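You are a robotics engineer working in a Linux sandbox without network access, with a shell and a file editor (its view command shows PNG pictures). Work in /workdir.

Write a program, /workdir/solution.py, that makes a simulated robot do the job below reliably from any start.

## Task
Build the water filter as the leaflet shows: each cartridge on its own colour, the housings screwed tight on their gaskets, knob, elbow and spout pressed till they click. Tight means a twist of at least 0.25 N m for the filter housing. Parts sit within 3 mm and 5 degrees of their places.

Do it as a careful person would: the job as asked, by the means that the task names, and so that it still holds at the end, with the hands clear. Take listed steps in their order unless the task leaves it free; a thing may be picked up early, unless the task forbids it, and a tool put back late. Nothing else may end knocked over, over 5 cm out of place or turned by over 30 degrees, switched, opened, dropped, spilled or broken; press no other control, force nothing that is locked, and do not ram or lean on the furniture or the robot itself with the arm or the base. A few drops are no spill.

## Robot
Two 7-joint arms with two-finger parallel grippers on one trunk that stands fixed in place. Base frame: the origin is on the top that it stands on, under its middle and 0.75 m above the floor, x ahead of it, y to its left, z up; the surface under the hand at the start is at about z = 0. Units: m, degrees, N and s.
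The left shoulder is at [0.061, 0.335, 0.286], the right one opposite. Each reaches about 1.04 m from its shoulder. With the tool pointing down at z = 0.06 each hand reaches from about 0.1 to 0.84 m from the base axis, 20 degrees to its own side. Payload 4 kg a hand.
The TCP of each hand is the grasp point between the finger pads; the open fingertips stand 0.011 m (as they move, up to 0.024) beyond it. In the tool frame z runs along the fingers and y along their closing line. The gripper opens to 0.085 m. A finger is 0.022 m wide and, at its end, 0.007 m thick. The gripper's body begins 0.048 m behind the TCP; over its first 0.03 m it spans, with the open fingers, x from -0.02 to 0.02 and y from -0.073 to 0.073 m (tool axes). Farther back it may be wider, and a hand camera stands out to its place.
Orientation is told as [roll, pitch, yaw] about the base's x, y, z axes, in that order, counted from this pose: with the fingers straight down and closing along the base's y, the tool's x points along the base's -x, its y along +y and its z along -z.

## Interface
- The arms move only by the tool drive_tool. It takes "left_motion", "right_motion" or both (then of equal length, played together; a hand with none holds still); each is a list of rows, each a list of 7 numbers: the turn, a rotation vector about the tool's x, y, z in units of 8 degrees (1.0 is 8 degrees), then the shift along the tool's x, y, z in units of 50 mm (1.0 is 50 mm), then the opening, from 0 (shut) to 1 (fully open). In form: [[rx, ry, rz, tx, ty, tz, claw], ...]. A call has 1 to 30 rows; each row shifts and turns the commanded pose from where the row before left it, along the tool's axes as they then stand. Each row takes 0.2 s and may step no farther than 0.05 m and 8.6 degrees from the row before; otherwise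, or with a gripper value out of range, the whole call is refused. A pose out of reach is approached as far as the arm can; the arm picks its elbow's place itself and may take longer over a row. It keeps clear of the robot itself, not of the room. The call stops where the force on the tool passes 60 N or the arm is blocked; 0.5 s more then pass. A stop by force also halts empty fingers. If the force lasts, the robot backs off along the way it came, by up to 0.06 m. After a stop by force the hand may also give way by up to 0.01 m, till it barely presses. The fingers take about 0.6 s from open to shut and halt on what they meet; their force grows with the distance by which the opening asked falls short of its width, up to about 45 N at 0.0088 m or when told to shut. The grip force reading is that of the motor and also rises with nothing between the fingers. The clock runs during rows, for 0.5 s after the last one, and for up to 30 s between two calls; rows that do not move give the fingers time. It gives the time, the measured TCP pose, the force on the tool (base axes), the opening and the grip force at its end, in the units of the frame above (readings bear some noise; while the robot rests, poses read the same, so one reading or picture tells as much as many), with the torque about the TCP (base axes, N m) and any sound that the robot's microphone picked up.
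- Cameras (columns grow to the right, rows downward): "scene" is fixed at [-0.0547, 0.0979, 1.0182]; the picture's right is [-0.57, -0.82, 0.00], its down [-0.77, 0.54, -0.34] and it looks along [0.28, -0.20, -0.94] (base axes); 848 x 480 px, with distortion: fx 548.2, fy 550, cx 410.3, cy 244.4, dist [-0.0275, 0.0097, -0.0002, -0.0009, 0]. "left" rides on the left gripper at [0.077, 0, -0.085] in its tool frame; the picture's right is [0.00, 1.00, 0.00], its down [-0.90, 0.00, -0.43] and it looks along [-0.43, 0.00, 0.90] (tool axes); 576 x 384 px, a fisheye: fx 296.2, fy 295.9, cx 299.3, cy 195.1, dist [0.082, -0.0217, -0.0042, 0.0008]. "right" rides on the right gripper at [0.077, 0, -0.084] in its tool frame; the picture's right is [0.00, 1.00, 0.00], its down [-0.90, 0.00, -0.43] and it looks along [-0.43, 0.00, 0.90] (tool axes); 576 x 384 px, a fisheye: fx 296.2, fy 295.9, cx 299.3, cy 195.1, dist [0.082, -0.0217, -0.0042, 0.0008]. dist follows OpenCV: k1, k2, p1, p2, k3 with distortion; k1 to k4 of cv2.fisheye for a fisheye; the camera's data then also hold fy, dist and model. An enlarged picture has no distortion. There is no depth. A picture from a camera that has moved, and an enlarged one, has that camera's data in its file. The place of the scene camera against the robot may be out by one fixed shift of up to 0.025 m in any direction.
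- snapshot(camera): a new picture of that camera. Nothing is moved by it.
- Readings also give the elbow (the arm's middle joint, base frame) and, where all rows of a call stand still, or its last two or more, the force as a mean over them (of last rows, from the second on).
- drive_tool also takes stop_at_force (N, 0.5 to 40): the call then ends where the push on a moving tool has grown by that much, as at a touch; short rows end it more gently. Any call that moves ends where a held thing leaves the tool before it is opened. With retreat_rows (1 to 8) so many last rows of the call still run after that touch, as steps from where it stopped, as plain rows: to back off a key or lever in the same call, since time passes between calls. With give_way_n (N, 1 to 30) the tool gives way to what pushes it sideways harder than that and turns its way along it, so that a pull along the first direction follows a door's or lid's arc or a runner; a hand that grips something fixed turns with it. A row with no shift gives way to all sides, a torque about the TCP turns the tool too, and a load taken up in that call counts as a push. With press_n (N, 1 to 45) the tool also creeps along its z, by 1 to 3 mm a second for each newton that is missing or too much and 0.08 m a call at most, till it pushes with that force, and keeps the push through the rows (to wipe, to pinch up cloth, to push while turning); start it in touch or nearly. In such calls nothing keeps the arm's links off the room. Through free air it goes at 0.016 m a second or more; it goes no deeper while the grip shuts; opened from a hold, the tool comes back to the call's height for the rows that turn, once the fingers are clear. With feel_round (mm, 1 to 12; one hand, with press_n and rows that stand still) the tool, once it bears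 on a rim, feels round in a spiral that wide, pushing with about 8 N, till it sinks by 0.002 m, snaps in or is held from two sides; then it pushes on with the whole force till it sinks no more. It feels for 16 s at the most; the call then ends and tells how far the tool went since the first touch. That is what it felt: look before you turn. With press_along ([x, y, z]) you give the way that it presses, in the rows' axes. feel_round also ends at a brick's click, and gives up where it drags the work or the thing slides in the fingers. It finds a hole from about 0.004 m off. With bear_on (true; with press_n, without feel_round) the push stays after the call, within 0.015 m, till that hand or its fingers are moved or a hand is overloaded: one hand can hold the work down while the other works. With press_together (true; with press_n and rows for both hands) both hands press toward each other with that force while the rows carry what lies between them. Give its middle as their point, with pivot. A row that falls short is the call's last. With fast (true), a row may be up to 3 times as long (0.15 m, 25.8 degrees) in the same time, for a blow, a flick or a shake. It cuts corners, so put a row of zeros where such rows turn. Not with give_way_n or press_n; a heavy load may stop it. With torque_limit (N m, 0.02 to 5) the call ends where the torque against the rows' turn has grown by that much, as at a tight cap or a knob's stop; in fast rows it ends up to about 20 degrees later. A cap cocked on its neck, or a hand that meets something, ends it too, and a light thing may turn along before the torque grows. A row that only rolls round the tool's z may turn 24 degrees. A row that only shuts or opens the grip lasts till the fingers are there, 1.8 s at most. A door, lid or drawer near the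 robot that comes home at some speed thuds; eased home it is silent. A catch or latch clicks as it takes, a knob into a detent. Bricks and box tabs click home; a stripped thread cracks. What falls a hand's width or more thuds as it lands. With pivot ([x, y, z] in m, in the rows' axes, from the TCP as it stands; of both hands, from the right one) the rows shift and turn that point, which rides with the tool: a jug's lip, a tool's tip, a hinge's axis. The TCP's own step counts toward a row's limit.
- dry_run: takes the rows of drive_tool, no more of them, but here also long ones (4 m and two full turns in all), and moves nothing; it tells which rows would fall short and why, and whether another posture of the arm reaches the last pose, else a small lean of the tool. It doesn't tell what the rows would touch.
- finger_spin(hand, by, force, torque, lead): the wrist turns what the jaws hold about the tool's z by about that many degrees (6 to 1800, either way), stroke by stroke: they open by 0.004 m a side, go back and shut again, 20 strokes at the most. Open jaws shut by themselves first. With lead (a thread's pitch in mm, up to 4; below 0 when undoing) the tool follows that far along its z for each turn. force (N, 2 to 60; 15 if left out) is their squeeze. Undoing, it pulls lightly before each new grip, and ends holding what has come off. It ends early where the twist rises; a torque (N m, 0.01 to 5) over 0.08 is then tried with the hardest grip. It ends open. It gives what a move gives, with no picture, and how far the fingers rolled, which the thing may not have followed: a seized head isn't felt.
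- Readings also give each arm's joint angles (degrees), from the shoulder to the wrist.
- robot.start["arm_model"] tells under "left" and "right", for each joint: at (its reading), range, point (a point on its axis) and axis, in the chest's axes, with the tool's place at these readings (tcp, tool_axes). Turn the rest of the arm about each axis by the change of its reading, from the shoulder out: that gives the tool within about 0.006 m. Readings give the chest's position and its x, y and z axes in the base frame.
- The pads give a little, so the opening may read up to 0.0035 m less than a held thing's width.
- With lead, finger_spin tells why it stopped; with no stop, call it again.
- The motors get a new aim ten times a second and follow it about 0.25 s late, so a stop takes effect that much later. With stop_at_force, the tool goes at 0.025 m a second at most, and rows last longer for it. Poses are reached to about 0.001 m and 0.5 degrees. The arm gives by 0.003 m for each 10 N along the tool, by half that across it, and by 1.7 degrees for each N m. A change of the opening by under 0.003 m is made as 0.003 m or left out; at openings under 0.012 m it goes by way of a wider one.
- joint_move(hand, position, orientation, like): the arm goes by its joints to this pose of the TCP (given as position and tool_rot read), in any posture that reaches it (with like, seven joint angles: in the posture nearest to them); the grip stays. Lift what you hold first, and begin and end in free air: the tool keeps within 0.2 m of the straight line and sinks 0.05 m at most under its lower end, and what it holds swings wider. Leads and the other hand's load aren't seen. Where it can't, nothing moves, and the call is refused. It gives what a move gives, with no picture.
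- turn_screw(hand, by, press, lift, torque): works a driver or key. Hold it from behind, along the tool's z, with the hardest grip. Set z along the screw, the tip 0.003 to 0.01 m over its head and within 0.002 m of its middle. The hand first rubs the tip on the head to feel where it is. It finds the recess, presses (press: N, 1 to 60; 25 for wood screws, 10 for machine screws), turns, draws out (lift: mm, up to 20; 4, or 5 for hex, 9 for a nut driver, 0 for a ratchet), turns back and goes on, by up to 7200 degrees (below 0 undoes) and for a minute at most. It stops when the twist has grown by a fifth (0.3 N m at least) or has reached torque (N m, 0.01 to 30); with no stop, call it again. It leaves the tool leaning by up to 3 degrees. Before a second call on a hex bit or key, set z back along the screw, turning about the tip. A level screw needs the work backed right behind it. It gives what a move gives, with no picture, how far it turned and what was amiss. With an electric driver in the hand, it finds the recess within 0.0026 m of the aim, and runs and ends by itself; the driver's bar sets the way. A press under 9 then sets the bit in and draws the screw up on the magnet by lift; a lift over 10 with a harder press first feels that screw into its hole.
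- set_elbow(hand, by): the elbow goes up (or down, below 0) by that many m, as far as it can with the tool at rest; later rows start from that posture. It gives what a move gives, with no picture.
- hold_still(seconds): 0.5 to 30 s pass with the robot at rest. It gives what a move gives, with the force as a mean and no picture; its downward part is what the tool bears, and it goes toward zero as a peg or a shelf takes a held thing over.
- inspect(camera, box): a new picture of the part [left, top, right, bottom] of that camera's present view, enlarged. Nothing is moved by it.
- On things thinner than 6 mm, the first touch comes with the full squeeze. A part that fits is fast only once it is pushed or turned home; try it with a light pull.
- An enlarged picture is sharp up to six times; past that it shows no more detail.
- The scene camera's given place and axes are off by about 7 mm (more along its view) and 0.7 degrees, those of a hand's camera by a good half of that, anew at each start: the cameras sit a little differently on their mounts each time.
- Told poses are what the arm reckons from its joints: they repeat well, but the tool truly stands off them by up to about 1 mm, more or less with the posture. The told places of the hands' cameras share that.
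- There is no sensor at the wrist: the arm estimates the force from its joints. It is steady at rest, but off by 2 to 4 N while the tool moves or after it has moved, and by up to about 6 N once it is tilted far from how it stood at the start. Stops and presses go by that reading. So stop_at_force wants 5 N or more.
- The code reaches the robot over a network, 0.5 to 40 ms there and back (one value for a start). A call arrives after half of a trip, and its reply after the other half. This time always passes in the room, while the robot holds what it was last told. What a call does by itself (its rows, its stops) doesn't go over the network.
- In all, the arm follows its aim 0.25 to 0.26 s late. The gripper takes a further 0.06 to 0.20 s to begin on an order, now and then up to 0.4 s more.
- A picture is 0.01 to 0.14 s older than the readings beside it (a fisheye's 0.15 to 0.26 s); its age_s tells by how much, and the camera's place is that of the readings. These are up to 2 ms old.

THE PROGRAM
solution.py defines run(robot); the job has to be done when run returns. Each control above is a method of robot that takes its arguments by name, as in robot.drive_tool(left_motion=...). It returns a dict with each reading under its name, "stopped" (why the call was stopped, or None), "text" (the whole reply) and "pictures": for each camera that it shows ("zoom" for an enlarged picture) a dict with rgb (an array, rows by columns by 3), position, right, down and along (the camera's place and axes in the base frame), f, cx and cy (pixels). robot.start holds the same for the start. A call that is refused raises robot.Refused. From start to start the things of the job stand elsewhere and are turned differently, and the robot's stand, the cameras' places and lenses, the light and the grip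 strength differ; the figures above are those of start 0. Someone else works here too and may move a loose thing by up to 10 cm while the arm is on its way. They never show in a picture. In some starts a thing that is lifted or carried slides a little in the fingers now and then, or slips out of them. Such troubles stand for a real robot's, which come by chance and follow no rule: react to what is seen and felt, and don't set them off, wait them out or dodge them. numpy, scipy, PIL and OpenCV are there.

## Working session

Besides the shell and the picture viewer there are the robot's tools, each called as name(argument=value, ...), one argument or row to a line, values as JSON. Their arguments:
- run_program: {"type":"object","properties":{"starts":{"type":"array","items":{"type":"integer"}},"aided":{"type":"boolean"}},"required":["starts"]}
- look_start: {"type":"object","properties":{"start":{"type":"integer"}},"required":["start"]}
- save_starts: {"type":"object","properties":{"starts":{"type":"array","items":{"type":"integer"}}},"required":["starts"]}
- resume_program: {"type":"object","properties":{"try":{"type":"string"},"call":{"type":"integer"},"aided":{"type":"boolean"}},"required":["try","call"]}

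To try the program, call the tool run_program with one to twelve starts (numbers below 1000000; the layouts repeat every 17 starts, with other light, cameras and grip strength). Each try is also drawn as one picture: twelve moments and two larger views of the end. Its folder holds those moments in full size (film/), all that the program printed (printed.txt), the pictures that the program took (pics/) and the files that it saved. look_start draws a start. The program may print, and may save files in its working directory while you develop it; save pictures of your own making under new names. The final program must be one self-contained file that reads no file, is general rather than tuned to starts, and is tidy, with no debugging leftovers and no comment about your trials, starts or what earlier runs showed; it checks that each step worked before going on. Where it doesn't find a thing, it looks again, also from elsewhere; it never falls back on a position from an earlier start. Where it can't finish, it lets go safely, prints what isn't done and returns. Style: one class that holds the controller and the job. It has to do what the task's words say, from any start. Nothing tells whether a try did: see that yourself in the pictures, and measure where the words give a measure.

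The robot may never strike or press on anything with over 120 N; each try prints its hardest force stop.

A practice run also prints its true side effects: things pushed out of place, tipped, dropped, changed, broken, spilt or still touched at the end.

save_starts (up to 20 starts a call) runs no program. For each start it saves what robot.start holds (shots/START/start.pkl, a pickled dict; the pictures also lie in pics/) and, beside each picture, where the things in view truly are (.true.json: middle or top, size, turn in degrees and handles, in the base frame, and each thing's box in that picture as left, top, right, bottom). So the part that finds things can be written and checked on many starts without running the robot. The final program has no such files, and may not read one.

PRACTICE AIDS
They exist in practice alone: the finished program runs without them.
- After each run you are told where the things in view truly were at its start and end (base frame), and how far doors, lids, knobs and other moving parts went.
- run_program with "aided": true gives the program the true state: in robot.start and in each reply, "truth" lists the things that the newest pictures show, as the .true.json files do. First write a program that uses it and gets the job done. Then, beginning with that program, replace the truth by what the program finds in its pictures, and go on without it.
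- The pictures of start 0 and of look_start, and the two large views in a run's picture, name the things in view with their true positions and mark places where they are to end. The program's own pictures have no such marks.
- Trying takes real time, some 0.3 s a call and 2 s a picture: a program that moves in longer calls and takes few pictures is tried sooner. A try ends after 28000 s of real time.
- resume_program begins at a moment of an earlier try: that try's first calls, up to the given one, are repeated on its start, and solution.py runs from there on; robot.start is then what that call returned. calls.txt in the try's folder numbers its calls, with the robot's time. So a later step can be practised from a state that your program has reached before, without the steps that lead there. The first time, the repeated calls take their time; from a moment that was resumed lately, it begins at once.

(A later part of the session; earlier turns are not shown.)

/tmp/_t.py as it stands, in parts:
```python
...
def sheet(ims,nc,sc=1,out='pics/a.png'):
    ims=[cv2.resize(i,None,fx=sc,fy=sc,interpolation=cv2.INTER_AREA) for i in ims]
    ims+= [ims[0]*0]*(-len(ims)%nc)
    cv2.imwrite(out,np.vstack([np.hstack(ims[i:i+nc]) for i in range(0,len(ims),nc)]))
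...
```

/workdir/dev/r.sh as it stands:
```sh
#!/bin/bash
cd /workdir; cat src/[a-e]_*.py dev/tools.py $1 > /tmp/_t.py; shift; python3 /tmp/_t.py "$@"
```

```bash
cd /workdir; for s in 34 41; do echo "== $s"; awk '/INSTALL spout/{f=1} f' runs/023_start$s/log.txt | grep -v "settled" | cut -c1-175 | head -48; done
```

```text
== 34
1369.4 INSTALL spout
1369.4   plan spout right cost 0.3 tilt 3 w 0.009 [ 0.3543 -0.4356  0.072 ] lean 3 
1371.2       . d r 2 [427.0, -92.2, 199.8] F [-0.2, -0.2, -0.9] T 0.03 w 0.0696 q [-21, 26] 
1376.7       . j r 0 [354.7, -418.3, 200.2] F [-0.7, -0.8, -0.6] T -0.12 w 0.0696 q [1, -69] 
1377.4       . d r 1 [353.7, -418.9, 182.9] F [-0.2, -0.9, 0.2] T -0.09 w 0.0696 q [2, -68] 
1378.9       . d r 3 [354.1, -418.2, 183.0] F [-0.5, -0.3, -0.5] T -0.1 w 0.0228 q [2, -68] 
1379.9    follow spout #117 0.27 True d (-0.5 0.8 -0.4|2.1 0.7 -2.2)
1380.8       . d r 1 [355.5, -419.0, 183.9] F [0.1, 0.0, -0.8] T 0.01 w 0.0228 q [2, -67] 
1384.7       . d r 17 [353.5, -418.4, 100.3] F [-1.2, 0.4, 0.4] T -0.07 w 0.0228 q [1, -63] 8 
1385.8    follow spout #118 0.33 True d (1.1 1.0 0.5|-2.3 -0.5 2.4)
1386.7       . d r 1 [354.8, -416.4, 99.4] F [-0.5, 0.5, -0.1] T -0.12 w 0.0228 q [3, -66] 
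1388.2       . d r 3 [354.8, -416.3, 99.4] F [0.1, 0.7, -0.2] T -0.12 w 0.0088 q [3, -66] 
1390.1       . d r 7 [355.8, -415.9, 130.3] F [0.2, 0.1, -3.9] T -0.03 w 0.0088 q [3, -68] 20 
1390.1   insert
1392.1       . d r 6 [355.2, -416.2, 260.2] F [-0.8, -1.2, -3.9] T -0.14 w 0.0088 q [4, -71] 
1396.1       . j r 0 [450.2, -249.7, 267.1] F [-0.8, -1.4, -2.7] T -0.08 w 0.0088 q [2, -4] 
1400.1       . j r 0 [430.9, -17.2, 260.0] F [-0.3, -0.1, -3.8] T -0.04 w 0.0088 q [-2, 62] 
1401.4       . d r 4 [430.3, -6.8, 185.0] F [-1.5, 12.4, 8.8] T -0.3 w 0.0088 q [-3, 61] 
1402.1       . d r 1 [430.8, -9.4, 185.5] F [-2.7, 22.0, 21.9] T -0.47 w 0.0092 q [-3, 62] 
1402.8       . d r 1 [432.7, -16.2, 178.6] F [-1.1, 24.0, 24.4] T -0.37 w 0.0092 q [-3, 62] 
1403.8    load #119 0.00 False d (0.0 0.0 0.0|0.0 0.0 0.0)
1403.8 !! spout: the spout doesn't show in the hand
1403.8   insert
1405.2       . j r 0 [429.8, -7.3, 186.3] F [-2.2, 12.9, 5.4] T -0.46 w 0.0088 q [-4, 61] 
1405.9       . d r 1 [431.0, -12.7, 184.7] F [-2.3, 17.7, 18.1] T -0.45 w 0.0092 q [-3, 60] 
1406.6       . d r 1 [431.1, -14.6, 179.6] F [-3.8, 20.7, 24.5] T -0.5 w 0.0092 q [-2, 62] 
1407.6    load #120 0.20 True d (16.4 0.6 16.1|-0.1 12.1 -0.4)
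1407.6    follow base #121 0.48 True d (2.5 -4.2 0.2|-0.0 0.0 -0.1)
1409.0       . d r 3 [430.6, -23.4, 177.1] F [-1.6, 9.2, 1.5] T -0.27 w 0.0088 q [2, 53] 
1409.7       . d r 1 [431.7, -13.7, 195.5] F [-1.4, 9.5, 5.0] T -0.35 w 0.0092 q [2, 53] 
1410.4       . d r 1 [431.0, -12.8, 194.8] F [-3.0, 10.9, 10.4] T -0.51 w 0.0092 q [2, 53] 
1410.4 !! spout: the right hand falls short
1410.4   set_down
1412.1       . d r 4 [432.4, -21.0, 271.9] F [0.3, -0.9, -1.4] T -0.1 w 0.0088 q [2, 54] 
1412.8       . d r 1 [430.9, -12.9, 280.1] F [0.7, -0.1, -1.7] T -0.14 w 0.0088 q [1, 55] 
1419.1       . j r 0 [355.0, -424.4, 279.5] F [-0.6, 0.0, -1.6] T -0.08 w 0.0088 q [2, -56] 
1420.8       . d r 6 [355.9, -424.1, 145.3] F [-1.0, -0.3, -1.7] T -0.1 w 0.0088 q [-1, -50] 
1421.8    load #122 0.00 False d (0.0 0.0 0.0|0.0 0.0 0.0)
1422.8       . d r 1 [355.8, -425.4, 139.8] F [-2.4, -0.5, -1.4] T -0.05 w 0.0088 q [-1, -49] 
1423.5       . d r 1 [355.6, -423.6, 141.0] F [-1.6, -0.4, -1.0] T -0.02 w 0.0088 q [-1, -49] 
1424.2       . d r 1 [355.4, -425.0, 139.0] F [-1.1, -0.3, -1.5] T -0.02 w 0.0088 q [-1, -49] 
1425.5       . d r 4 [355.9, -423.8, 121.0] F [-0.3, -1.1, 0.0] T 0.0 w 0.0088 q [-1, -48] 8 
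1427.6       . d r 8 [355.6, -424.3, 113.8] F [-1.3, 0.5, -1.1] T -0.12 w 0.0088 q [-1, -47] 6 
1428.9       . d r 3 [355.6, -424.3, 113.8] F [-1.2, 0.4, -0.5] T -0.13 w 0.0236 q [-1, -47]  heard: thud
1428.9   plan spout right cost 0.6 tilt 6 w 0.009 [ 0.3548 -0.4335  0.0707] lean 3 
1430.8       . d r 5 [355.0, -424.5, 220.8] F [-1.9, -1.3, -0.3] T -0.14 w 0.0236 q [1, -53] 
1433.0       . j r 0 [355.2, -414.0, 220.3] F [0.0, -0.9, -0.1] T -0.04 w 0.0236 q [-4, -85] 
1434.0       . d r 2 [354.8, -413.6, 182.4] F [0.2, 0.2, 0.1] T -0.15 w 0.0236 q [1, -86] 
== 41
1245.3 INSTALL spout
1245.3   plan spout right cost 0.3 tilt 3 w 0.009 [ 0.3556 -0.5331  0.0722] lean 3 
1247.0       . d r 2 [351.1, -244.6, 200.8] F [-0.7, 0.5, -1.4] T -0.19 w 0.07 q [-44, 113] 
1251.9       . j r 0 [384.2, -376.3, 195.8] F [2.5, 1.9, 1.7] T 0.03 w 0.07 q [-21, 30] 
1256.8       . j r 0 [355.7, -516.6, 199.5] F [1.1, 1.7, -1.0] T 0.0 w 0.07 q [2, -52] 
1257.5       . d r 1 [355.0, -515.9, 183.6] F [3.0, 1.4, -0.1] T -0.05 w 0.07 q [2, -52] 
1259.1       . d r 3 [354.9, -515.8, 183.5] F [3.0, 1.3, -0.1] T -0.06 w 0.0234 q [2, -52] 
1260.1    follow spout #110 0.30 True d (-0.9 1.0 0.1|-0.8 1.0 -1.7)
1261.2       . d r 1 [355.9, -514.4, 183.6] F [2.8, 0.2, -1.6] T -0.06 w 0.0234 q [2, -56] 
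1265.2       . d r 17 [354.2, -513.8, 100.5] F [1.1, 0.2, 0.8] T 0.03 w 0.0234 q [0, -55] 8 
1266.3    follow spout #111 0.29 True d (0.4 -0.5 -0.1|0.3 -0.8 1.3)
1267.3       . d r 1 [355.2, -515.7, 98.9] F [2.0, 0.5, -0.1] T -0.06 w 0.0234 q [0, -53] 
1268.0       . d r 1 [354.9, -515.8, 100.1] F [2.5, 0.4, -0.8] T -0.15 w 0.0234 q [0, -53] 
1268.8       . d r 1 [354.8, -514.3, 98.8] F [2.3, -0.3, -0.9] T -0.08 w 0.0234 q [0, -53] 
1270.3       . d r 3 [354.6, -514.3, 98.7] F [1.7, 1.2, -0.6] T 0.0 w 0.0088 q [-1, -52] 
1272.0       . d r 6 [354.9, -514.9, 129.8] F [0.8, 1.0, -2.2] T -0.09 w 0.0088 q [0, -52] 20 
1272.0   insert
1273.4       . d r 3 [354.6, -514.5, 179.3] F [0.9, 1.0, -2.2] T -0.18 w 0.0088 q [0, -53] 
1276.3       . j r 0 [421.4, -265.1, 179.4] F [0.3, 2.2, -0.8] T -0.05 w 0.0088 q [0, -10] 
1277.3    load #112 0.00 False d (0.0 0.0 0.0|0.0 0.0 0.0)
1277.3 !! spout: the spout doesn't show in the hand
1277.3   insert
1278.6       . j r 0 [421.4, -265.5, 179.3] F [0.1, 2.1, -0.8] T -0.06 w 0.0088 q [0, -10] 
1279.7    load #113 0.21 True d (18.8 -2.8 6.4|1.5 13.7 -1.1)
1279.7    follow base #114 0.67 True d (0.9 -0.9 0.0|-0.0 0.0 -1.3)
1281.2       . d r 3 [424.6, -267.5, 182.5] F [-0.9, 1.2, -1.7] T -0.07 w 0.0088 q [1, -10] 
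1282.8       . d r 5 [424.7, -267.3, 158.0] F [0.4, -0.1, -0.3] T 0.1 w 0.0088 q [1, -10] 8 
1283.8    load #115 0.26 True d (-4.9 0.2 -2.1|0.1 -3.2 -0.8)
1283.8    follow base #116 0.75 True d (-0.0 0.3 -0.0|-0.0 -0.0 -0.1)
1285.0       . d r 1 [423.4, -266.4, 154.9] F [1.2, -0.6, -0.8] T -0.16 w 0.0088 q [1, -12] 
1289.2       . d r 27 [424.4, -266.5, 141.3] F [1.9, -0.3, 0.7] T -0.03 w 0.0088 q [1, -12] 7 row 18 (right hand): touch
1304.7       . d r 2 [421.7, -270.5, 122.7] F [0.1, 1.5, 1.9] T 0.03 w 0.0088 q [1, -11] 10 4 row 2 (right hand): it sank and bears again, or is held from two sides; the comma
1304.7    press False
1306.0       . d r 3 [421.7, -270.4, 122.7] F [0.2, 1.5, 1.7] T 0.03 w 0.0234 q [1, -11] 
1307.1       . d r 3 [421.5, -270.3, 152.5] F [1.0, 1.2, -2.7] T -0.05 w 0.0234 q [1, -12] 
1308.2    follow base #117 0.78 True d (-0.0 -0.1 -0.0|-0.0 0.0 0.0)
1308.2    forget spout [ 0.4359 -0.2716  0.0919]
1308.2 !! spout: the spout doesn't show on its seat
1310.8       . j r 0 [422.4, -270.3, 339.0] F [2.0, 0.3, -1.8] T -0.11 w 0.0234 q [-1, 0] 
1312.7       . d r 3 [422.5, -270.2, 338.8] F [2.0, 0.3, -1.6] T -0.11 w 0.0847 q [-1, 0] 
1326.2       . j r 0 [294.4, -573.4, 356.9] F [1.2, 2.4, -1.7] T -0.09 w 0.0847 q [26, 0] 
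1330.4       . j r 0 [0.3, -630.1, 379.3] F [3.4, 2.0, -0.2] T -0.08 w 0.0847 q [15, 1] 
1334.4       . j l 0 [335.0, -128.1, 330.8] F [0.8, 0.6, 0.4] T 0.05 w 0.0508 q [1, 0] 
1336.0       . d l 3 [335.2, -127.9, 330.7] F [0.8, 0.7, 0.4] T 0.03 w 0.0847 q [0, 0] 
1355.4       . j l 0 [460.2, 420.2, 420.0] F [0.4, 1.2, -1.0] T -0.1 w 0.0847 q [2, 4] 
1359.4       . j r 0 [287.8, -392.5, 338.6] F [2.1, 0.3, 0.5] T -0.04 w 0.0847 q [0, -1] 
1378.9       . j r 0 [439.4, -491.3, 338.8] F [1.0, 0.5, -1.6] T -0.05 w 0.0847 q [5, 0] 
1400.7       . j r 0 [0.1, -630.2, 379.6] F [2.5, -0.8, -0.9] T 0.01 w 0.0847 q [6, 2] 
```

```bash
cd /workdir; cat > /tmp/l.py <<'E'
ims=[]
for r,n in (('023_start34',118),('023_start34',119),('023_start34',122),('023_start41',111),('023_start41',112),('023_start41',115)):
    ims.append(cv2.imread(f'runs/{r}/fit{n:03d}.jpg'))
sheet(ims,3)
E
dev/r.sh /tmp/l.py
```

```text
(no output)
```

View /workdir/pics/a.png

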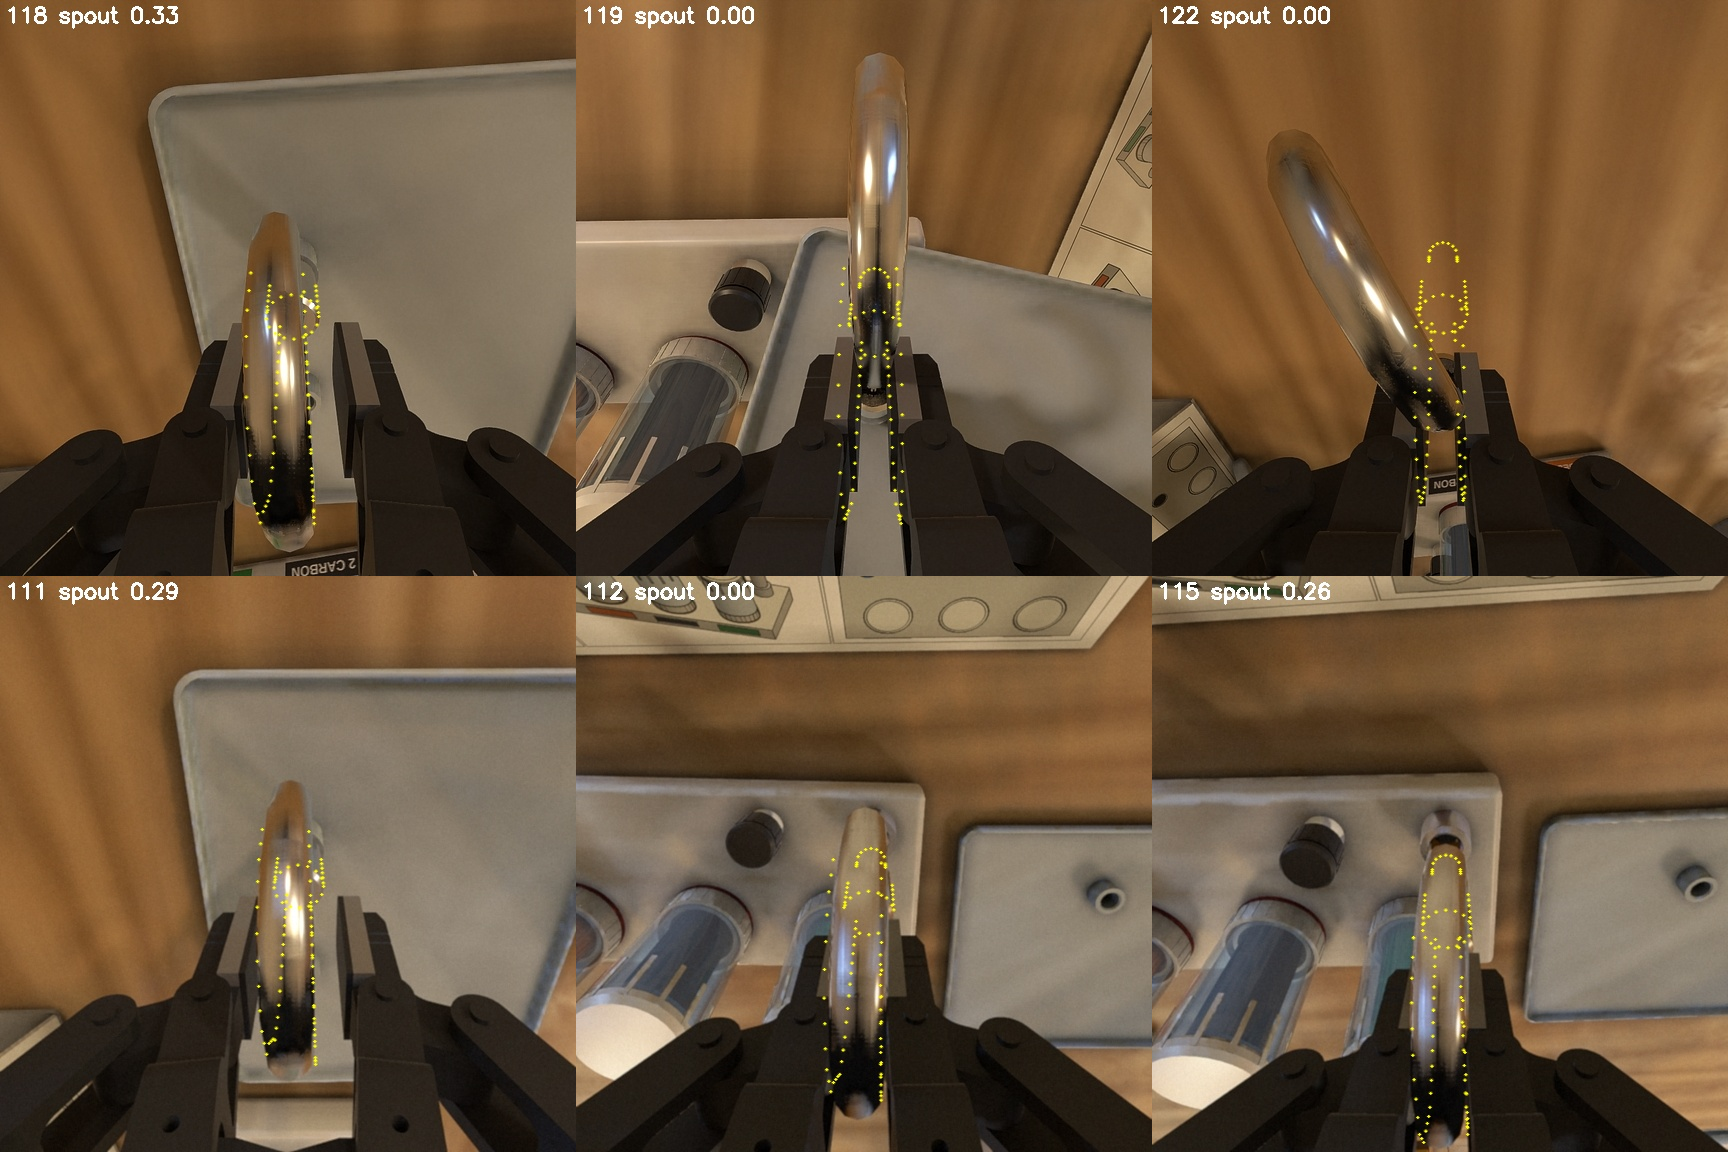

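```bash
cd /workdir; wc -l src/*.py; cat src/e_job.py
```

```text
  198 src/a_geom.py
  255 src/b_wire.py
  229 src/c_parts.py
   32 src/d_space.py
  773 src/e_job.py
 1487 total


STEPS = [(ELBOW, INLET), (KNOB, STEM), *((kind, neck) for kind in (GASKET, CARTRIDGE) for neck in NECKS),
         *((HOUSING, NECKS[index]) for index in (1, 0, 2)), (SPOUT, OUTLET)]


class FilterBuilder:
    """The controller and the job. A step that goes wrong raises RuntimeError and is tried afresh."""

    def __init__(self, robot):
        self.robot, self.state = robot, dict(robot.start)
        chest = frame(self.state["chest position"], np.array(self.state["chest axes"]).T)
        self.arms = {hand: arm_layout(self.state["arm_model"][hand], chest) for hand in HANDS}
        self.lenses = {hand: self.state["pictures"][hand] for hand in HANDS}
        self.mounts = {hand: inv(self.tool(hand)) @ camera_pose(self.lenses[hand]) for hand in HANDS}
        self.openings = dict.fromkeys(HANDS, FULL_OPENING)
        self.things = [new_thing(COLUMN, shift(*arm.shoulder[:2])) for arm in self.arms.values()]
        self.ground = surroundings(0.38, -0.15)
        self.base, self.load, self.neck_colours = None, None, None
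        self.steps, self.lost, self.failed_poses = list(STEPS), [], []
        self.troubles = RuntimeError, robot.Refused
        self.sounds = ""

    # ------------------------------------------------------------ moving

    def call(self, control, **arguments):
        self.state.update(getattr(self.robot, control)(**arguments))
        self.sounds += "".join(line for line in self.state["text"].splitlines() if line.startswith("heard"))
        if self.load:
            thing = self.load
            thing.pose = self.tool(thing.hand) @ thing.grip
            if not self.holds(thing.hand, thing.width):
                self.forget(thing)
                self.release()
                raise RuntimeError("it slipped out of the fingers")

    def tool(self, hand):
        axes = Rotation.from_euler("xyz", self.state[hand + "_tool_rot"], degrees=True).as_matrix()
        return frame(self.state[hand + "_position"], axes) @ DOWN

    def rows(self, hand, rows, **options):
        """Plays rows of six numbers at the present opening, and tells why they were stopped, if they were."""
        motion = [[*map(float, row), self.openings[hand] / FULL_OPENING] for row in rows]
        self.call("drive_tool", **{hand + "_motion": motion}, **options)
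        return self.state["stopped"]

    def drive(self, hand, goal, step=0.025, **options):
        """Moves the tool on a straight line."""
        start = self.tool(hand)
        spin, way = rotation_between(start, goal), goal[:3, 3] - start[:3, 3]
        count = int(np.clip(np.ceil(max(norm(way) / step, norm(spin) / 6)), 1, 30))
        axes = (start @ turn(spin / count, np.arange(count)))[:, :3, :3]
        return self.rows(hand, [[*spin / count / 8, *way @ now / count / 0.05] for now in axes], **options)

    def settle(self, hand, goal, within=0.0007):
        """Goes to a pose that is near and free, and corrects what the arm falls short."""
        for _ in range(3):
            tool = self.tool(hand)
            if distance(tool, goal) < within and norm(rotation_between(tool, goal)) < 800 * within:
                return
            if self.drive(hand, goal):
                raise RuntimeError(self.state["stopped"])
        if distance(self.tool(hand), goal) > within + 0.002:
            self.failed_poses.append(goal)
            raise RuntimeError(f"the {hand} hand falls short")

    def lower(self, hand, goal):
        """Goes down between things, ready to stop at a touch."""
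        for _ in range(2):
            if not self.drive(hand, goal, step=0.005, stop_at_force=8):
                return
        if distance(self.tool(hand), goal) > 0.002:
            self.failed_poses.append(goal)
            raise RuntimeError(f"the {hand} hand met something")

    def rise(self, hand, height):
        self.drive(hand, shift(z=height) @ self.tool(hand), step=0.012)

    def set_fingers(self, hand, opening):
        if opening != self.openings[hand]:
            self.openings[hand] = opening
            self.rows(hand, np.zeros((3, 6)))

    def cross(self, hand, goal):
        """Goes up as far as needed, across by the joints, and down to the goal."""
        arm, start = self.arms[hand], self.tool(hand)
        cloud = hand_cloud(self.state[hand + "_gripper_width"])
        if self.load and self.load.hand == hand:
            cloud = np.vstack([cloud, body(self.load.kind, self.load.grip)[::11]])

        def free(route, heights):
            points = apply(arm_forward(arm, np.linspace(route[:-1], route[1:], 60))[2], cloud)
            return (points[..., 2] > np.maximum(heights[cells(points)], TRAY_RIM + MARGINS[-1])).all()

        swivels = posture(arm, np.array([start, goal]))[1]
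        ways = sorted(product(np.arange(0.06, 0.52, 0.02), (0, 0.45, 0.3)), key=lambda way: way[0] + 0.13 * (way[1] > 0))
        for heights, (level, reach) in product(self.relief(self.load)[:0:-1], ways):
            (first, last), room = arm_inverse(arm, raised(np.array([start, goal]), level), swivels)
            route = [first, tuck(arm, (first + last) / 2, reach, level), last] if reach else [first, last]
            if room[1] > -5 and (room[0] > -10 or level < start[2, 3]) and free(route, heights):
                self.settle(hand, raised(start, level), 0.01)
                route[0] = np.array(self.state[hand + "_joint angles"])
                if free(route, heights):
                    break
        else:
            self.failed_poses.append(goal)
            raise RuntimeError(f"there is no free way for the {hand} hand")
        for first, last in zip(route, route[1:]):
            self.swing(hand, first, last)
        self.settle(hand, goal, 0.005)

    def swing(self, hand, first, last):
        """Goes from one posture to another; by halves, if the move is far, strays from its line or is refused."""
        poses = arm_forward(self.arms[hand], np.linspace(first, last, 30))[2]
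        path, span = poses[:, :3, 3], abs(last - first).max()
        bow, sag = abs(path - np.linspace(path[0], path[-1], 30)).max(), path[[0, -1], 2].min() - path[:, 2].min()
        if bow < 0.12 and sag < 0.03 and span < 120:
            angles = Rotation.from_matrix((poses[-1] @ DOWN)[:3, :3]).as_euler("xyz", degrees=True)
            with suppress(self.robot.Refused if span > 15 else ()):
                self.call("joint_move", hand=hand, position=path[-1].tolist(), orientation=angles.tolist(),
                          like=last.tolist())
                if self.state["stopped"]:
                    raise RuntimeError(self.state["stopped"])
                return
        self.swing(hand, first, (first + last) / 2)
        self.swing(hand, (first + last) / 2, last)

    def park(self, hand):
        if distance(self.tool(hand), RESTS[hand]) > 0.02:
            self.cross(hand, RESTS[hand])

    def travel(self, hand, goal):
        self.park(HANDS[hand == "left"])
        self.cross(hand, goal)

    # ------------------------------------------------------------ planning

    def relief(self, handled=None, at=None):
        """Height maps of all but the handled thing, grown by each margin. The base's socket at a pose is left out."""
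        heights = self.ground.copy()
        for thing in self.things:
            if thing is not handled:
                points = body(thing.kind, thing.pose)
                if at is not None and (thing is self.base or thing.seat is not None):
                    points = points[norm(points[:, :2] - at[:2, 3], axis=1) > 0.026]
                np.maximum.at(heights, cells(points), points[:, 2])
        discs = (cv2.getStructuringElement(cv2.MORPH_ELLIPSE, (2 * round(margin / CELL) + 1,) * 2) for margin in MARGINS)
        return [cv2.dilate(heights, disc) + margin for disc, margin in zip(discs, MARGINS)]

    def strain(self, hand, tools, width, relief):
        """What it costs to come down on these tool poses; infinite if they are out of reach or blocked."""
        shape, tools = tools.shape[:-2], tools.reshape(-1, 4, 4)
        other, tilt = HANDS[hand == "left"], 180 - lean(tools)
        arm_line = np.linspace(self.arms[hand].shoulder, tools[:, :3, 3], 12)
        apart = np.minimum(norm((arm_line - self.arms[other].shoulder)[..., :2], axis=-1).min(0) - 0.15,
                           norm((arm_line - RESTS[other][:3, 3])[..., :2], axis=-1).min(0) - 0.2)
        cost = np.maximum(1 - apart / 0.08, 0) + (tilt / 40) ** 2 + 4 * abs(tools[:, 2, 1])
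        cost[(apart < 0) | (tilt > 80) | (abs(tools[:, 2, 1]) > 0.55)] = np.inf
        cost[np.isfinite(cost)] += posture(self.arms[hand], tools[np.isfinite(cost)])[0]
        for failed in self.failed_poses:
            alike = (tools[:, :3, :3] * failed[:3, :3]).sum((1, 2)) > 2.9
            cost += 3 * (alike & (norm(tools[:, :2, 3] - failed[:2, 3], axis=1) < 0.02))
        usable = np.isfinite(cost)
        points = apply(tools[usable], hand_cloud(width))
        under, lowest = cells(points), points[..., 2].min(-1)
        for heights, penalty in zip(relief, PENALTIES):
            cost[usable] += np.where((points[..., 2] < heights[under]).any(-1), penalty, 0)
        cost[usable] += np.where(lowest < -0.0015, np.inf, 150 * np.maximum(TRAY_RIM + 0.001 - lowest, 0))
        return cost.reshape(shape)

    def cheapest(self, costs):
        """The hand and the other indices of the least cost."""
        if np.isinf(np.min(costs)):
            raise RuntimeError("neither hand can get at it")
        hand, *indices = np.unravel_index(np.argmin(costs), np.shape(costs))
        return HANDS[hand], *indices

    def grasp_costs(self, thing, pose):
        """The strain of a thing's grasps at this pose, by hand, style and spin."""
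        kind, relief = thing.kind, self.relief(thing, pose)
        costs = np.zeros((2, *kind.grasps.shape[:2])) + kind.drawbacks[:, None]
        for index, width in product(range(2), set(kind.widths)):
            styles = kind.widths == width
            costs[index, styles] += self.strain(HANDS[index], pose @ kind.grasps[styles], width, relief)
        if kind is GASKET:  # one that hangs on something is taken by its high side
            heights = (pose @ kind.grasps @ shift(z=fingertip(0)))[..., 2, 3]
            costs += 800 * np.maximum(heights.max() - heights - 0.002, 0)
        return costs

    def plan(self, thing, goal, spots=()):
        """The cheapest grasp that takes a thing to the goal, if given, and by way of one of the spots, if given."""
        kind, take, heights = thing.kind, self.grasp_costs(thing, thing.pose), self.relief(thing)[1]
        put = None if goal is None else self.grasp_costs(thing, goal).min(-1, keepdims=True)
        ways = [(take + (np.inf if goal is None else put), None)]
        for rest in kind.rests[kind.propped:]:
            bother = 1 if lean(rest) == 0 else 2.5 if lean(thing.pose) > 45 else 9
            if min(costs.min() for costs, _ in ways) > 5 + bother:
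                for pose in rest_poses(kind, [rest], np.reshape(spots, (-1, 3)), np.inf):
                    if heights[cells(body(kind, pose))].max() < 0:
                        there = self.grasp_costs(thing, pose).min(-1, keepdims=True)
                        onward = 0 if goal is None else (there + put).min()
                        ways.append((take + there + onward + bother, pose))
        costs, stop = min(ways, key=lambda way: way[0].min())
        hand, style, spin = np.unravel_index(costs.argmin(), costs.shape)
        return Record(cost=costs.min(), thing=thing, stop=stop, hand=HANDS[hand], width=kind.widths[style],
                      grasp=kind.grasps[style, spin])

    def choose(self, things, goal):
        """A plan for one of the things: straight to the goal, with a regrasp, or first moving a neighbour away."""
        plan = min((self.plan(thing, goal) for thing in things), key=lambda plan: plan.cost)
        if plan.cost > (8 if lean(plan.thing.pose) > 45 else 15):
            spots = self.bare_spots()
            plan = min((self.plan(thing, goal, spots) for thing in things), key=lambda plan: plan.cost)
            here = middle(plan.thing.kind, plan.thing.pose)
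            for other in sorted(self.loose(*PARTS), key=lambda other: norm(middle(other.kind, other.pose) - here))[1:]:
                if np.isinf(plan.cost) and norm(middle(other.kind, other.pose) - here) < 0.13:
                    plan = self.plan(other, None, [spot for spot in spots if norm(spot - here) > 0.15])
        if np.isinf(plan.cost):
            raise RuntimeError("there is no way to bring it to its seat")
        return plan

    # ------------------------------------------------------------ looking

    def look(self, hand, centre, radius):
        """An enlarged picture of a ball round the centre, veiled by the hand's own fingers."""
        self.call("hold_still", seconds=0.5)
        tool, lens = self.tool(hand), self.lenses[hand]
        local = apply(inv(tool @ self.mounts[hand]), centre)
        angle = np.arccos(local[2] / norm(local))
        at = (lens["cx"], lens["cy"]) + lens["f"] * (angle + lens["dist"][0] * angle ** 3) * local[:2] / norm(local[:2])
        size = int(np.clip(2.1 * lens["f"] * radius / norm(local), 96, 340))
        corner = np.clip(at - size / 2, 0, np.array(lens["rgb"].shape[1::-1]) - size).astype(int)
        picture = self.robot.inspect(camera=hand, box=[*corner.tolist(), *(corner + size).tolist()])["pictures"]["zoom"]
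        view = make_view(picture, tool @ self.mounts[hand])
        view.tool = tool
        hide_behind(view, tool, gripper_pieces(self.state[hand + "_gripper_width"]))
        return view

    def veiled(self, view, subject=None):
        """The view, also veiled by all known things but its subject."""
        view = Record(**{**vars(view), "veil": view.veil.copy()})
        for thing in self.things:
            if thing is not subject:
                hide_behind(view, thing.pose, thing.kind.pieces)
        return view

    def overlook(self, hand, spot, bearing=0, away=0.44, subject=None):
        """Brings the hand's camera over a spot, turned by a bearing if it can be, and takes a picture."""
        aside = np.array([0, 25, -25, 50, -50, 90, -90])[:, None]
        tools = turn(Z, heading(spot - self.arms[hand].shoulder) + 180 + bearing + aside) @ turn(
            Y, np.array([11, 0, 25, -12, 40])) @ DOWN
        tools[..., :3, 3] = spot - apply(tools, self.mounts[hand][:3, 3] + away * np.array([-0.29, 0, 0.957]))
        cost = self.strain(hand, tools, FULL_OPENING, self.relief(self.load)) + abs(aside) / 25 + np.arange(5) / 4
        if not np.isfinite(cost.min()):
            return None
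        self.travel(hand, tools.reshape(-1, 4, 4)[cost.argmin()])
        if not self.load:
            self.set_fingers(hand, FULL_OPENING)
        if subject:
            return self.look(hand, middle(subject.kind, subject.pose), subject.kind.radius + 0.025)
< truncated lines 268-485 >
...and_cloud(width))[:, 2].min())
        self.travel(hand, lift @ thing.pose @ grasp)
        self.set_fingers(hand, width + kind.room)
        for above, reach in ((True, 0.012), (False, 0.004)):
            if not self.follow(thing, self.look(hand, middle(kind, thing.pose), kind.radius + 0.02), reach):
                self.forget(thing)
                raise RuntimeError(f"the {kind.name} isn't where it was")
            self.settle(hand, (lift if above else UPRIGHT) @ thing.pose @ grasp)
            if above:
                self.lower(hand, thing.pose @ grasp)

    def pick(self, plan):
        thing, hand, kind = plan.thing, plan.hand, plan.thing.kind
        self.straddle(thing, hand, plan.grasp, plan.width)
        if kind is GASKET:  # the fingertips go down to what it lies on
            self.drive(hand, shift(z=-0.002) @ self.tool(hand), step=0.001, stop_at_force=6)
        self.set_fingers(hand, kind.squeeze)
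        if not self.holds(hand, plan.width):
            self.failed_poses.append(self.tool(hand))
            self.set_fingers(hand, plan.width + kind.room)
            self.forget(thing)
            raise RuntimeError("the fingers missed it")
        grip = inv(self.tool(hand)) @ thing.pose
        off = apply(grip, plan.grasp[:3, 3])
        thing.grip = shift(y=-off[1], z=-off[2] - 0.0006 if kind is GASKET else 0) @ grip
        thing.hand, thing.width, thing.origin, thing.misses, self.load = hand, plan.width, thing.pose, 0, thing
        if self.drive(hand, shift(z=0.03) @ self.tool(hand), step=0.005, stop_at_force=20):
            self.release()
            raise RuntimeError("it doesn't come up")
        if kind.stem and lean(thing.origin) < 10 and thing.origin[2, 3] < 0.01:
            holder = apply(thing.origin, HOLDER)
            np.maximum.at(self.ground, cells(holder), holder[:, 2])

    def release(self):
        thing, self.load = self.load, None
        self.set_fingers(thing.hand, thing.width + thing.kind.room)

    def best_spin(self, goal):
        """How the held thing, if it is round, is best turned about its axis to be put at a pose."""
        thing = self.load
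        spins = turn(Z, np.arange(0, 360, 5) if thing.kind.round else np.zeros(1))
        cost = self.strain(thing.hand, goal @ spins @ inv(thing.grip), thing.width, self.relief(thing, goal))
        if not np.isfinite(cost.min()):
            raise RuntimeError(f"the {thing.kind.name} can't be put there as it is held")
        return spins[cost.argmin()]

    def set_down(self, pose):
        """Puts the held thing down on the table or a tray."""
        thing, hand = self.load, self.load.hand
        self.travel(hand, shift(z=0.03) @ pose @ inv(thing.grip))
        self.follow_load(self.look(hand, middle(thing.kind, thing.pose), thing.kind.radius + 0.02))
        self.settle(hand, shift(z=0.025) @ pose @ inv(thing.grip))
        self.lower(hand, shift(z=0.006) @ pose @ inv(thing.grip))
        self.drive(hand, shift(z=-0.002) @ pose @ inv(thing.grip), step=0.001, stop_at_force=6)
        self.release()

    def offset(self, thing, seat):
        """A thing's pose as seen from a seat."""
        return inv(self.base.pose @ seat) @ thing.pose

    def insert(self, seat):
        """Lines the held part up over its seat, lets it in and, if it snaps, presses it home."""
        thing, hand, kind = self.load, self.load.hand, self.load.kind
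        spin = self.best_spin(self.base.pose @ seat @ shift(z=kind.mouth if kind is GASKET else kind.home))

        def tool_at(height):
            return self.base.pose @ seat @ shift(z=height) @ spin @ inv(thing.grip)

        self.travel(hand, tool_at(kind.hover))
        for height, radius in ((kind.hover, 0.11), (kind.mouth + 0.007, 0.07)):
            if height < kind.hover:
                self.lower(hand, tool_at(height))
            centre = apply(self.base.pose @ seat, (DECK + middle(kind, thing.pose)[2]) / 2 * Z)
            view = self.look(hand, centre, radius + 0.3 * kind.top)
            if not self.follow_load(view):
                raise RuntimeError(f"the {kind.name} doesn't show in the hand")
            if not self.follow(self.base, view, 0.006) and in_picture(view, apply(self.base.pose @ seat, DECK * Z)):
                self.find_base(hand, self.base.pose[:3, 3])
                raise RuntimeError("the base has moved")
            self.settle(hand, tool_at(height))
        if kind is GASKET:
            self.hook(hand, self.base.pose @ seat @ shift(z=RIM), tool_at(RIM))
        else:
            self.let_in(seat, tool_at)
        self.release()
        self.rise(hand, 0.03)
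        self.examine(thing, hand, seat)

    def let_in(self, seat, tool_at):
        """Lowers the held part into its socket, feeling for that if it stops on the rim."""
        thing, hand, kind = self.load, self.load.hand, self.load.kind
        bottom = THREAD_START if kind is HOUSING else kind.home

        def outside():
            return self.offset(thing, seat)[2, 3] > (kind.mouth + bottom) / 2

        self.sounds, felt = "", ""
        self.drive(hand, tool_at(bottom - 0.001), step=0.001, stop_at_force=7)
        if outside():
            felt = self.rows(hand, np.zeros((2, 6)), press_n=10, feel_round=4,
                             press_along=(-self.tool(hand)[2, :3]).tolist()) or ""
        if kind.snaps and ("sank" in felt or not outside()):
            thing.fast = self.press(hand, tool_at(bottom - 0.004)[2, 3])
        if outside() and not thing.fast and not (kind is HOUSING and "sank" in felt):
            self.rise(hand, 0.025)
            raise RuntimeError(f"the {kind.name} doesn't go in")

    def hook(self, hand, rim, level):
        """Dips the gasket's far side behind a neck's rim and draws it up to the neck, so that it can drop over it.

        At the tool pose level the gasket would lie right on the rim.
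        """
        near = rim @ turn(Z, heading((inv(rim) @ level)[:3, 3])) @ shift(x=0.024)
        for along, height in ((-0.0012, 0.0035), (-0.0012, 0.0015), (0.001, 0.001), (0.001, -0.001)):
            self.drive(hand, near @ shift(x=along, z=height) @ turn(Y, -4.5) @ inv(near) @ level, step=0.002)

    def press(self, hand, floor):
        """Pushes straight down, harder and harder, till something clicks; then takes the push off again."""
        def push():
            return self.state[hand + "_contact_force"][2]

        for _ in range(25):
            if "snap" in self.sounds or "click" in self.sounds or push() > 50 or self.tool(hand)[2, 3] < floor:
                break
            if self.drive(hand, shift(z=-0.0018) @ self.tool(hand), step=0.001):
                break
        for _ in range(4):
            if push() > 7:
                self.rise(hand, push() / 3500)
        return "snap" in self.sounds or "click" in self.sounds

    def push_home(self, thing, seat):
        """Presses on a part's top with the shut fingertips."""
        kind = thing.kind
        tips = shift(z=kind.top) @ turn(Z, ROUND) @ turn(Y, np.array([[0], [-12], [12]])) @ DOWN @ shift(z=-fingertip(0))
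        relief = self.relief(thing, thing.pose)
        hand, style, spin = self.cheapest([self.strain(hand, thing.pose @ tips, 0, relief) for hand in HANDS])
        tip = tips[style, spin]
        self.travel(hand, shift(z=0.02) @ thing.pose @ tip)
        self.set_fingers(hand, 0)
        self.examine(thing, hand, seat)
        self.settle(hand, shift(z=0.008) @ thing.pose @ tip)
        self.sounds = ""
        self.drive(hand, shift(z=-0.003) @ thing.pose @ tip, step=0.001, stop_at_force=7)
        thing.fast |= self.press(hand, self.tool(hand)[2, 3] - 0.02)
        self.rise(hand, 0.03)
        self.set_fingers(hand, 0.05)
        self.examine(thing, hand, seat)

    def strip_down(self, thing, seat):
        """Pushes a gasket that is stuck on a neck down to the deck, with a fingertip on either side of the neck."""
        opening = 0.051
        tips = turn(Z, ROUND) @ DOWN @ shift(z=-fingertip(opening))

        def tools_at(height):
            return self.base.pose @ seat @ shift(z=height) @ tips

        relief = self.relief(thing, self.base.pose @ seat)
        hand, spin = self.cheapest([self.strain(hand, tools_at(DECK + 0.013), opening, relief) + (hand != thing.hand)
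                                    + 15 * abs(tools_at(0)[:, :3, 0] @ thing.pose[:3, 2]) for hand in HANDS])
        self.travel(hand, tools_at(RIM + 0.02)[spin])
        self.set_fingers(hand, opening)
        self.examine(thing, hand, seat)
        self.settle(hand, tools_at(RIM + 0.007)[spin])
        self.drive(hand, tools_at(DECK + 0.003)[spin], step=0.002, stop_at_force=10)
        self.rise(hand, 0.04)
        self.examine(thing, hand, seat)

    def screw(self, thing, seat, sense):
        """Turns a housing from above, stroke by stroke: down till it is tight, or (sense -1) a full turn back."""
        thing.pose = frame(thing.pose[:3, 3], self.base.pose[:3, :3])
        relief, width = self.relief(thing, thing.pose), HOUSING.widths[0]
        grips = grasps(width, [0.074], [0], ROUND)[0].poses
        sweeps = thing.pose @ grips[:, None] @ turn(Z, sense * np.linspace(0, STROKE, 7))
        cost = [self.strain(hand, sweeps, width, relief).max(1) + (hand != thing.hand) / 2 for hand in HANDS]
        hand, first = self.cheapest(cost)
        self.straddle(thing, hand, grips[first], width)
        start, thing.fast = self.tool(hand), False
        for _ in range(16 if sense > 0 else 3):
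            self.call("finger_spin", hand=hand, by=sense * STROKE, force=30, lead=sense * 1000 * PITCH,
                      torque=TIGHT if sense > 0 else 2 * TIGHT)
            if self.state["stopped"]:
                thing.fast = sense > 0 and "torque asked for" in self.state["stopped"]
                break
            height = max(self.tool(hand)[2, 3] - start[2, 3], HOUSING.home - THREAD_START - 0.001)
            self.drive(hand, shift(z=height) @ start)
        self.rows(hand, np.zeros((3, 6)))
        self.rise(hand, 0.03)
        self.examine(thing, hand, seat)

    # ------------------------------------------------------------ the job

    def entered(self, thing, seat):
        """Whether a part is in its socket, if perhaps not all the way."""
        pose = self.offset(thing, seat)
        return norm(pose[:2, 3]) < 0.005 and pose[2, 3] < thing.kind.mouth - 0.001 and lean(pose) < 12

    def seated(self, thing, seat):
        pose, kind = self.offset(thing, seat), thing.kind
        return (norm(pose[:2, 3]) < (0.005 if thing.fast else 0.003) and abs(pose[2, 3] - kind.home) < 0.003 and lean(pose) < 4.5
                and (kind.round or abs(heading(pose[:, 0])) < 4.5)
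                and (thing.fast or not (kind.snaps or kind is HOUSING)))

    def candidates(self, kind, seat):
        """The loose parts that may go on a seat: for a cartridge, the one whose colour matches the neck's."""
        loose = self.loose(kind)
        if kind is not CARTRIDGE:
            return [thing for thing in loose if norm(self.offset(thing, seat)[:2, 3]) < 0.04] or loose
        first = [neck is seat for neck in NECKS].index(True)
        return min(permutations(loose), key=lambda order: sum(
            norm(thing.colour - colour) for thing, colour in zip(order, self.neck_colours[first:])))[:1]

    def attempt(self, kind, seat, tries):
        """One go at fitting a part, from whatever state the last one left."""
        if self.load and self.load.misses > 1:
            self.set_down(self.load.origin)
        if not self.load:
            self.survey()
        begun = self.entered if kind.snaps or kind is HOUSING or kind is GASKET and tries % 2 == 0 else self.seated
        thing = self.load or next((thing for thing in self.candidates(kind, seat) if begun(thing, seat)), None)
        if not thing:
            goal = self.base.pose @ seat @ shift(z=kind.mouth if kind is GASKET else kind.home)
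            plan = self.choose(self.candidates(kind, seat), goal)
            thing = plan.thing
            self.pick(plan)
            if plan.stop is not None:
                self.set_down(plan.stop @ self.best_spin(plan.stop))
                return False
        if self.load:
            self.insert(seat)
        if self.entered(thing, seat) and not self.seated(thing, seat):
            if kind is HOUSING:
                if thing.fast and self.offset(thing, seat)[2, 3] > kind.home + 0.003:  # it binds before it is down
                    self.screw(thing, seat, -1)
                self.screw(thing, seat, 1)
            elif kind is GASKET:
                self.strip_down(thing, seat)
            elif kind.snaps:
                self.push_home(thing, seat)
        if not self.seated(thing, seat):
            raise RuntimeError(f"the {kind.name} doesn't sit right")
        thing.seat = inv(self.base.pose) @ thing.pose
        wires = self.base.kind.wires
        if kind is not GASKET:
            covered = norm(wires[:, :2] - seat[:2, 3], axis=1) < (0.026 if kind is HOUSING else 0.02)
            self.base.kind = Record(**{**vars(BASE), "wires": wires[~covered], "contrasts": [], "sure": 0.3})
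        return True

    def install(self, kind, seat):
        for tries in range(10):
            try:
                if self.attempt(kind, seat, tries):
                    return
            except self.troubles as trouble:
                print(f"{kind.name}: {trouble}")
                if self.load:
                    self.load.misses += 1
        raise RuntimeError(f"the {kind.name} couldn't be fitted")

    def prepare(self, hand):
        for _ in range(3):
            try:
                self.park(HANDS[hand == "left"])
                return self.calibrate(hand)
            except self.troubles as trouble:
                print(f"{hand} camera: {trouble}")
        raise RuntimeError(f"the {hand} camera couldn't be set up")

    def withdraw(self):
        """Puts back what is still held, or else puts it down where it is, and takes both hands clear."""
        with suppress(*self.troubles):
            if self.load:
                self.set_down(self.load.origin)
        with suppress(*self.troubles):
            if self.load:
                down = shift(z=-body(self.load.kind, self.load.pose)[:, 2].min())
                self.drive(self.load.hand, down @ self.tool(self.load.hand), step=0.005, stop_at_force=8)
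                self.release()
        for hand in HANDS:
            with suppress(*self.troubles):
                self.park(hand)

    def build(self):
        try:
            for hand in HANDS:
                self.prepare(hand)
            while self.steps:
                self.install(*self.steps[0])
                self.steps.pop(0)
        except RuntimeError as trouble:
            print(f"Stopped, as {trouble}. Not done:", ", ".join(kind.name for kind, _ in self.steps))
        self.withdraw()


def run(robot):
    FilterBuilder(robot).build()
```

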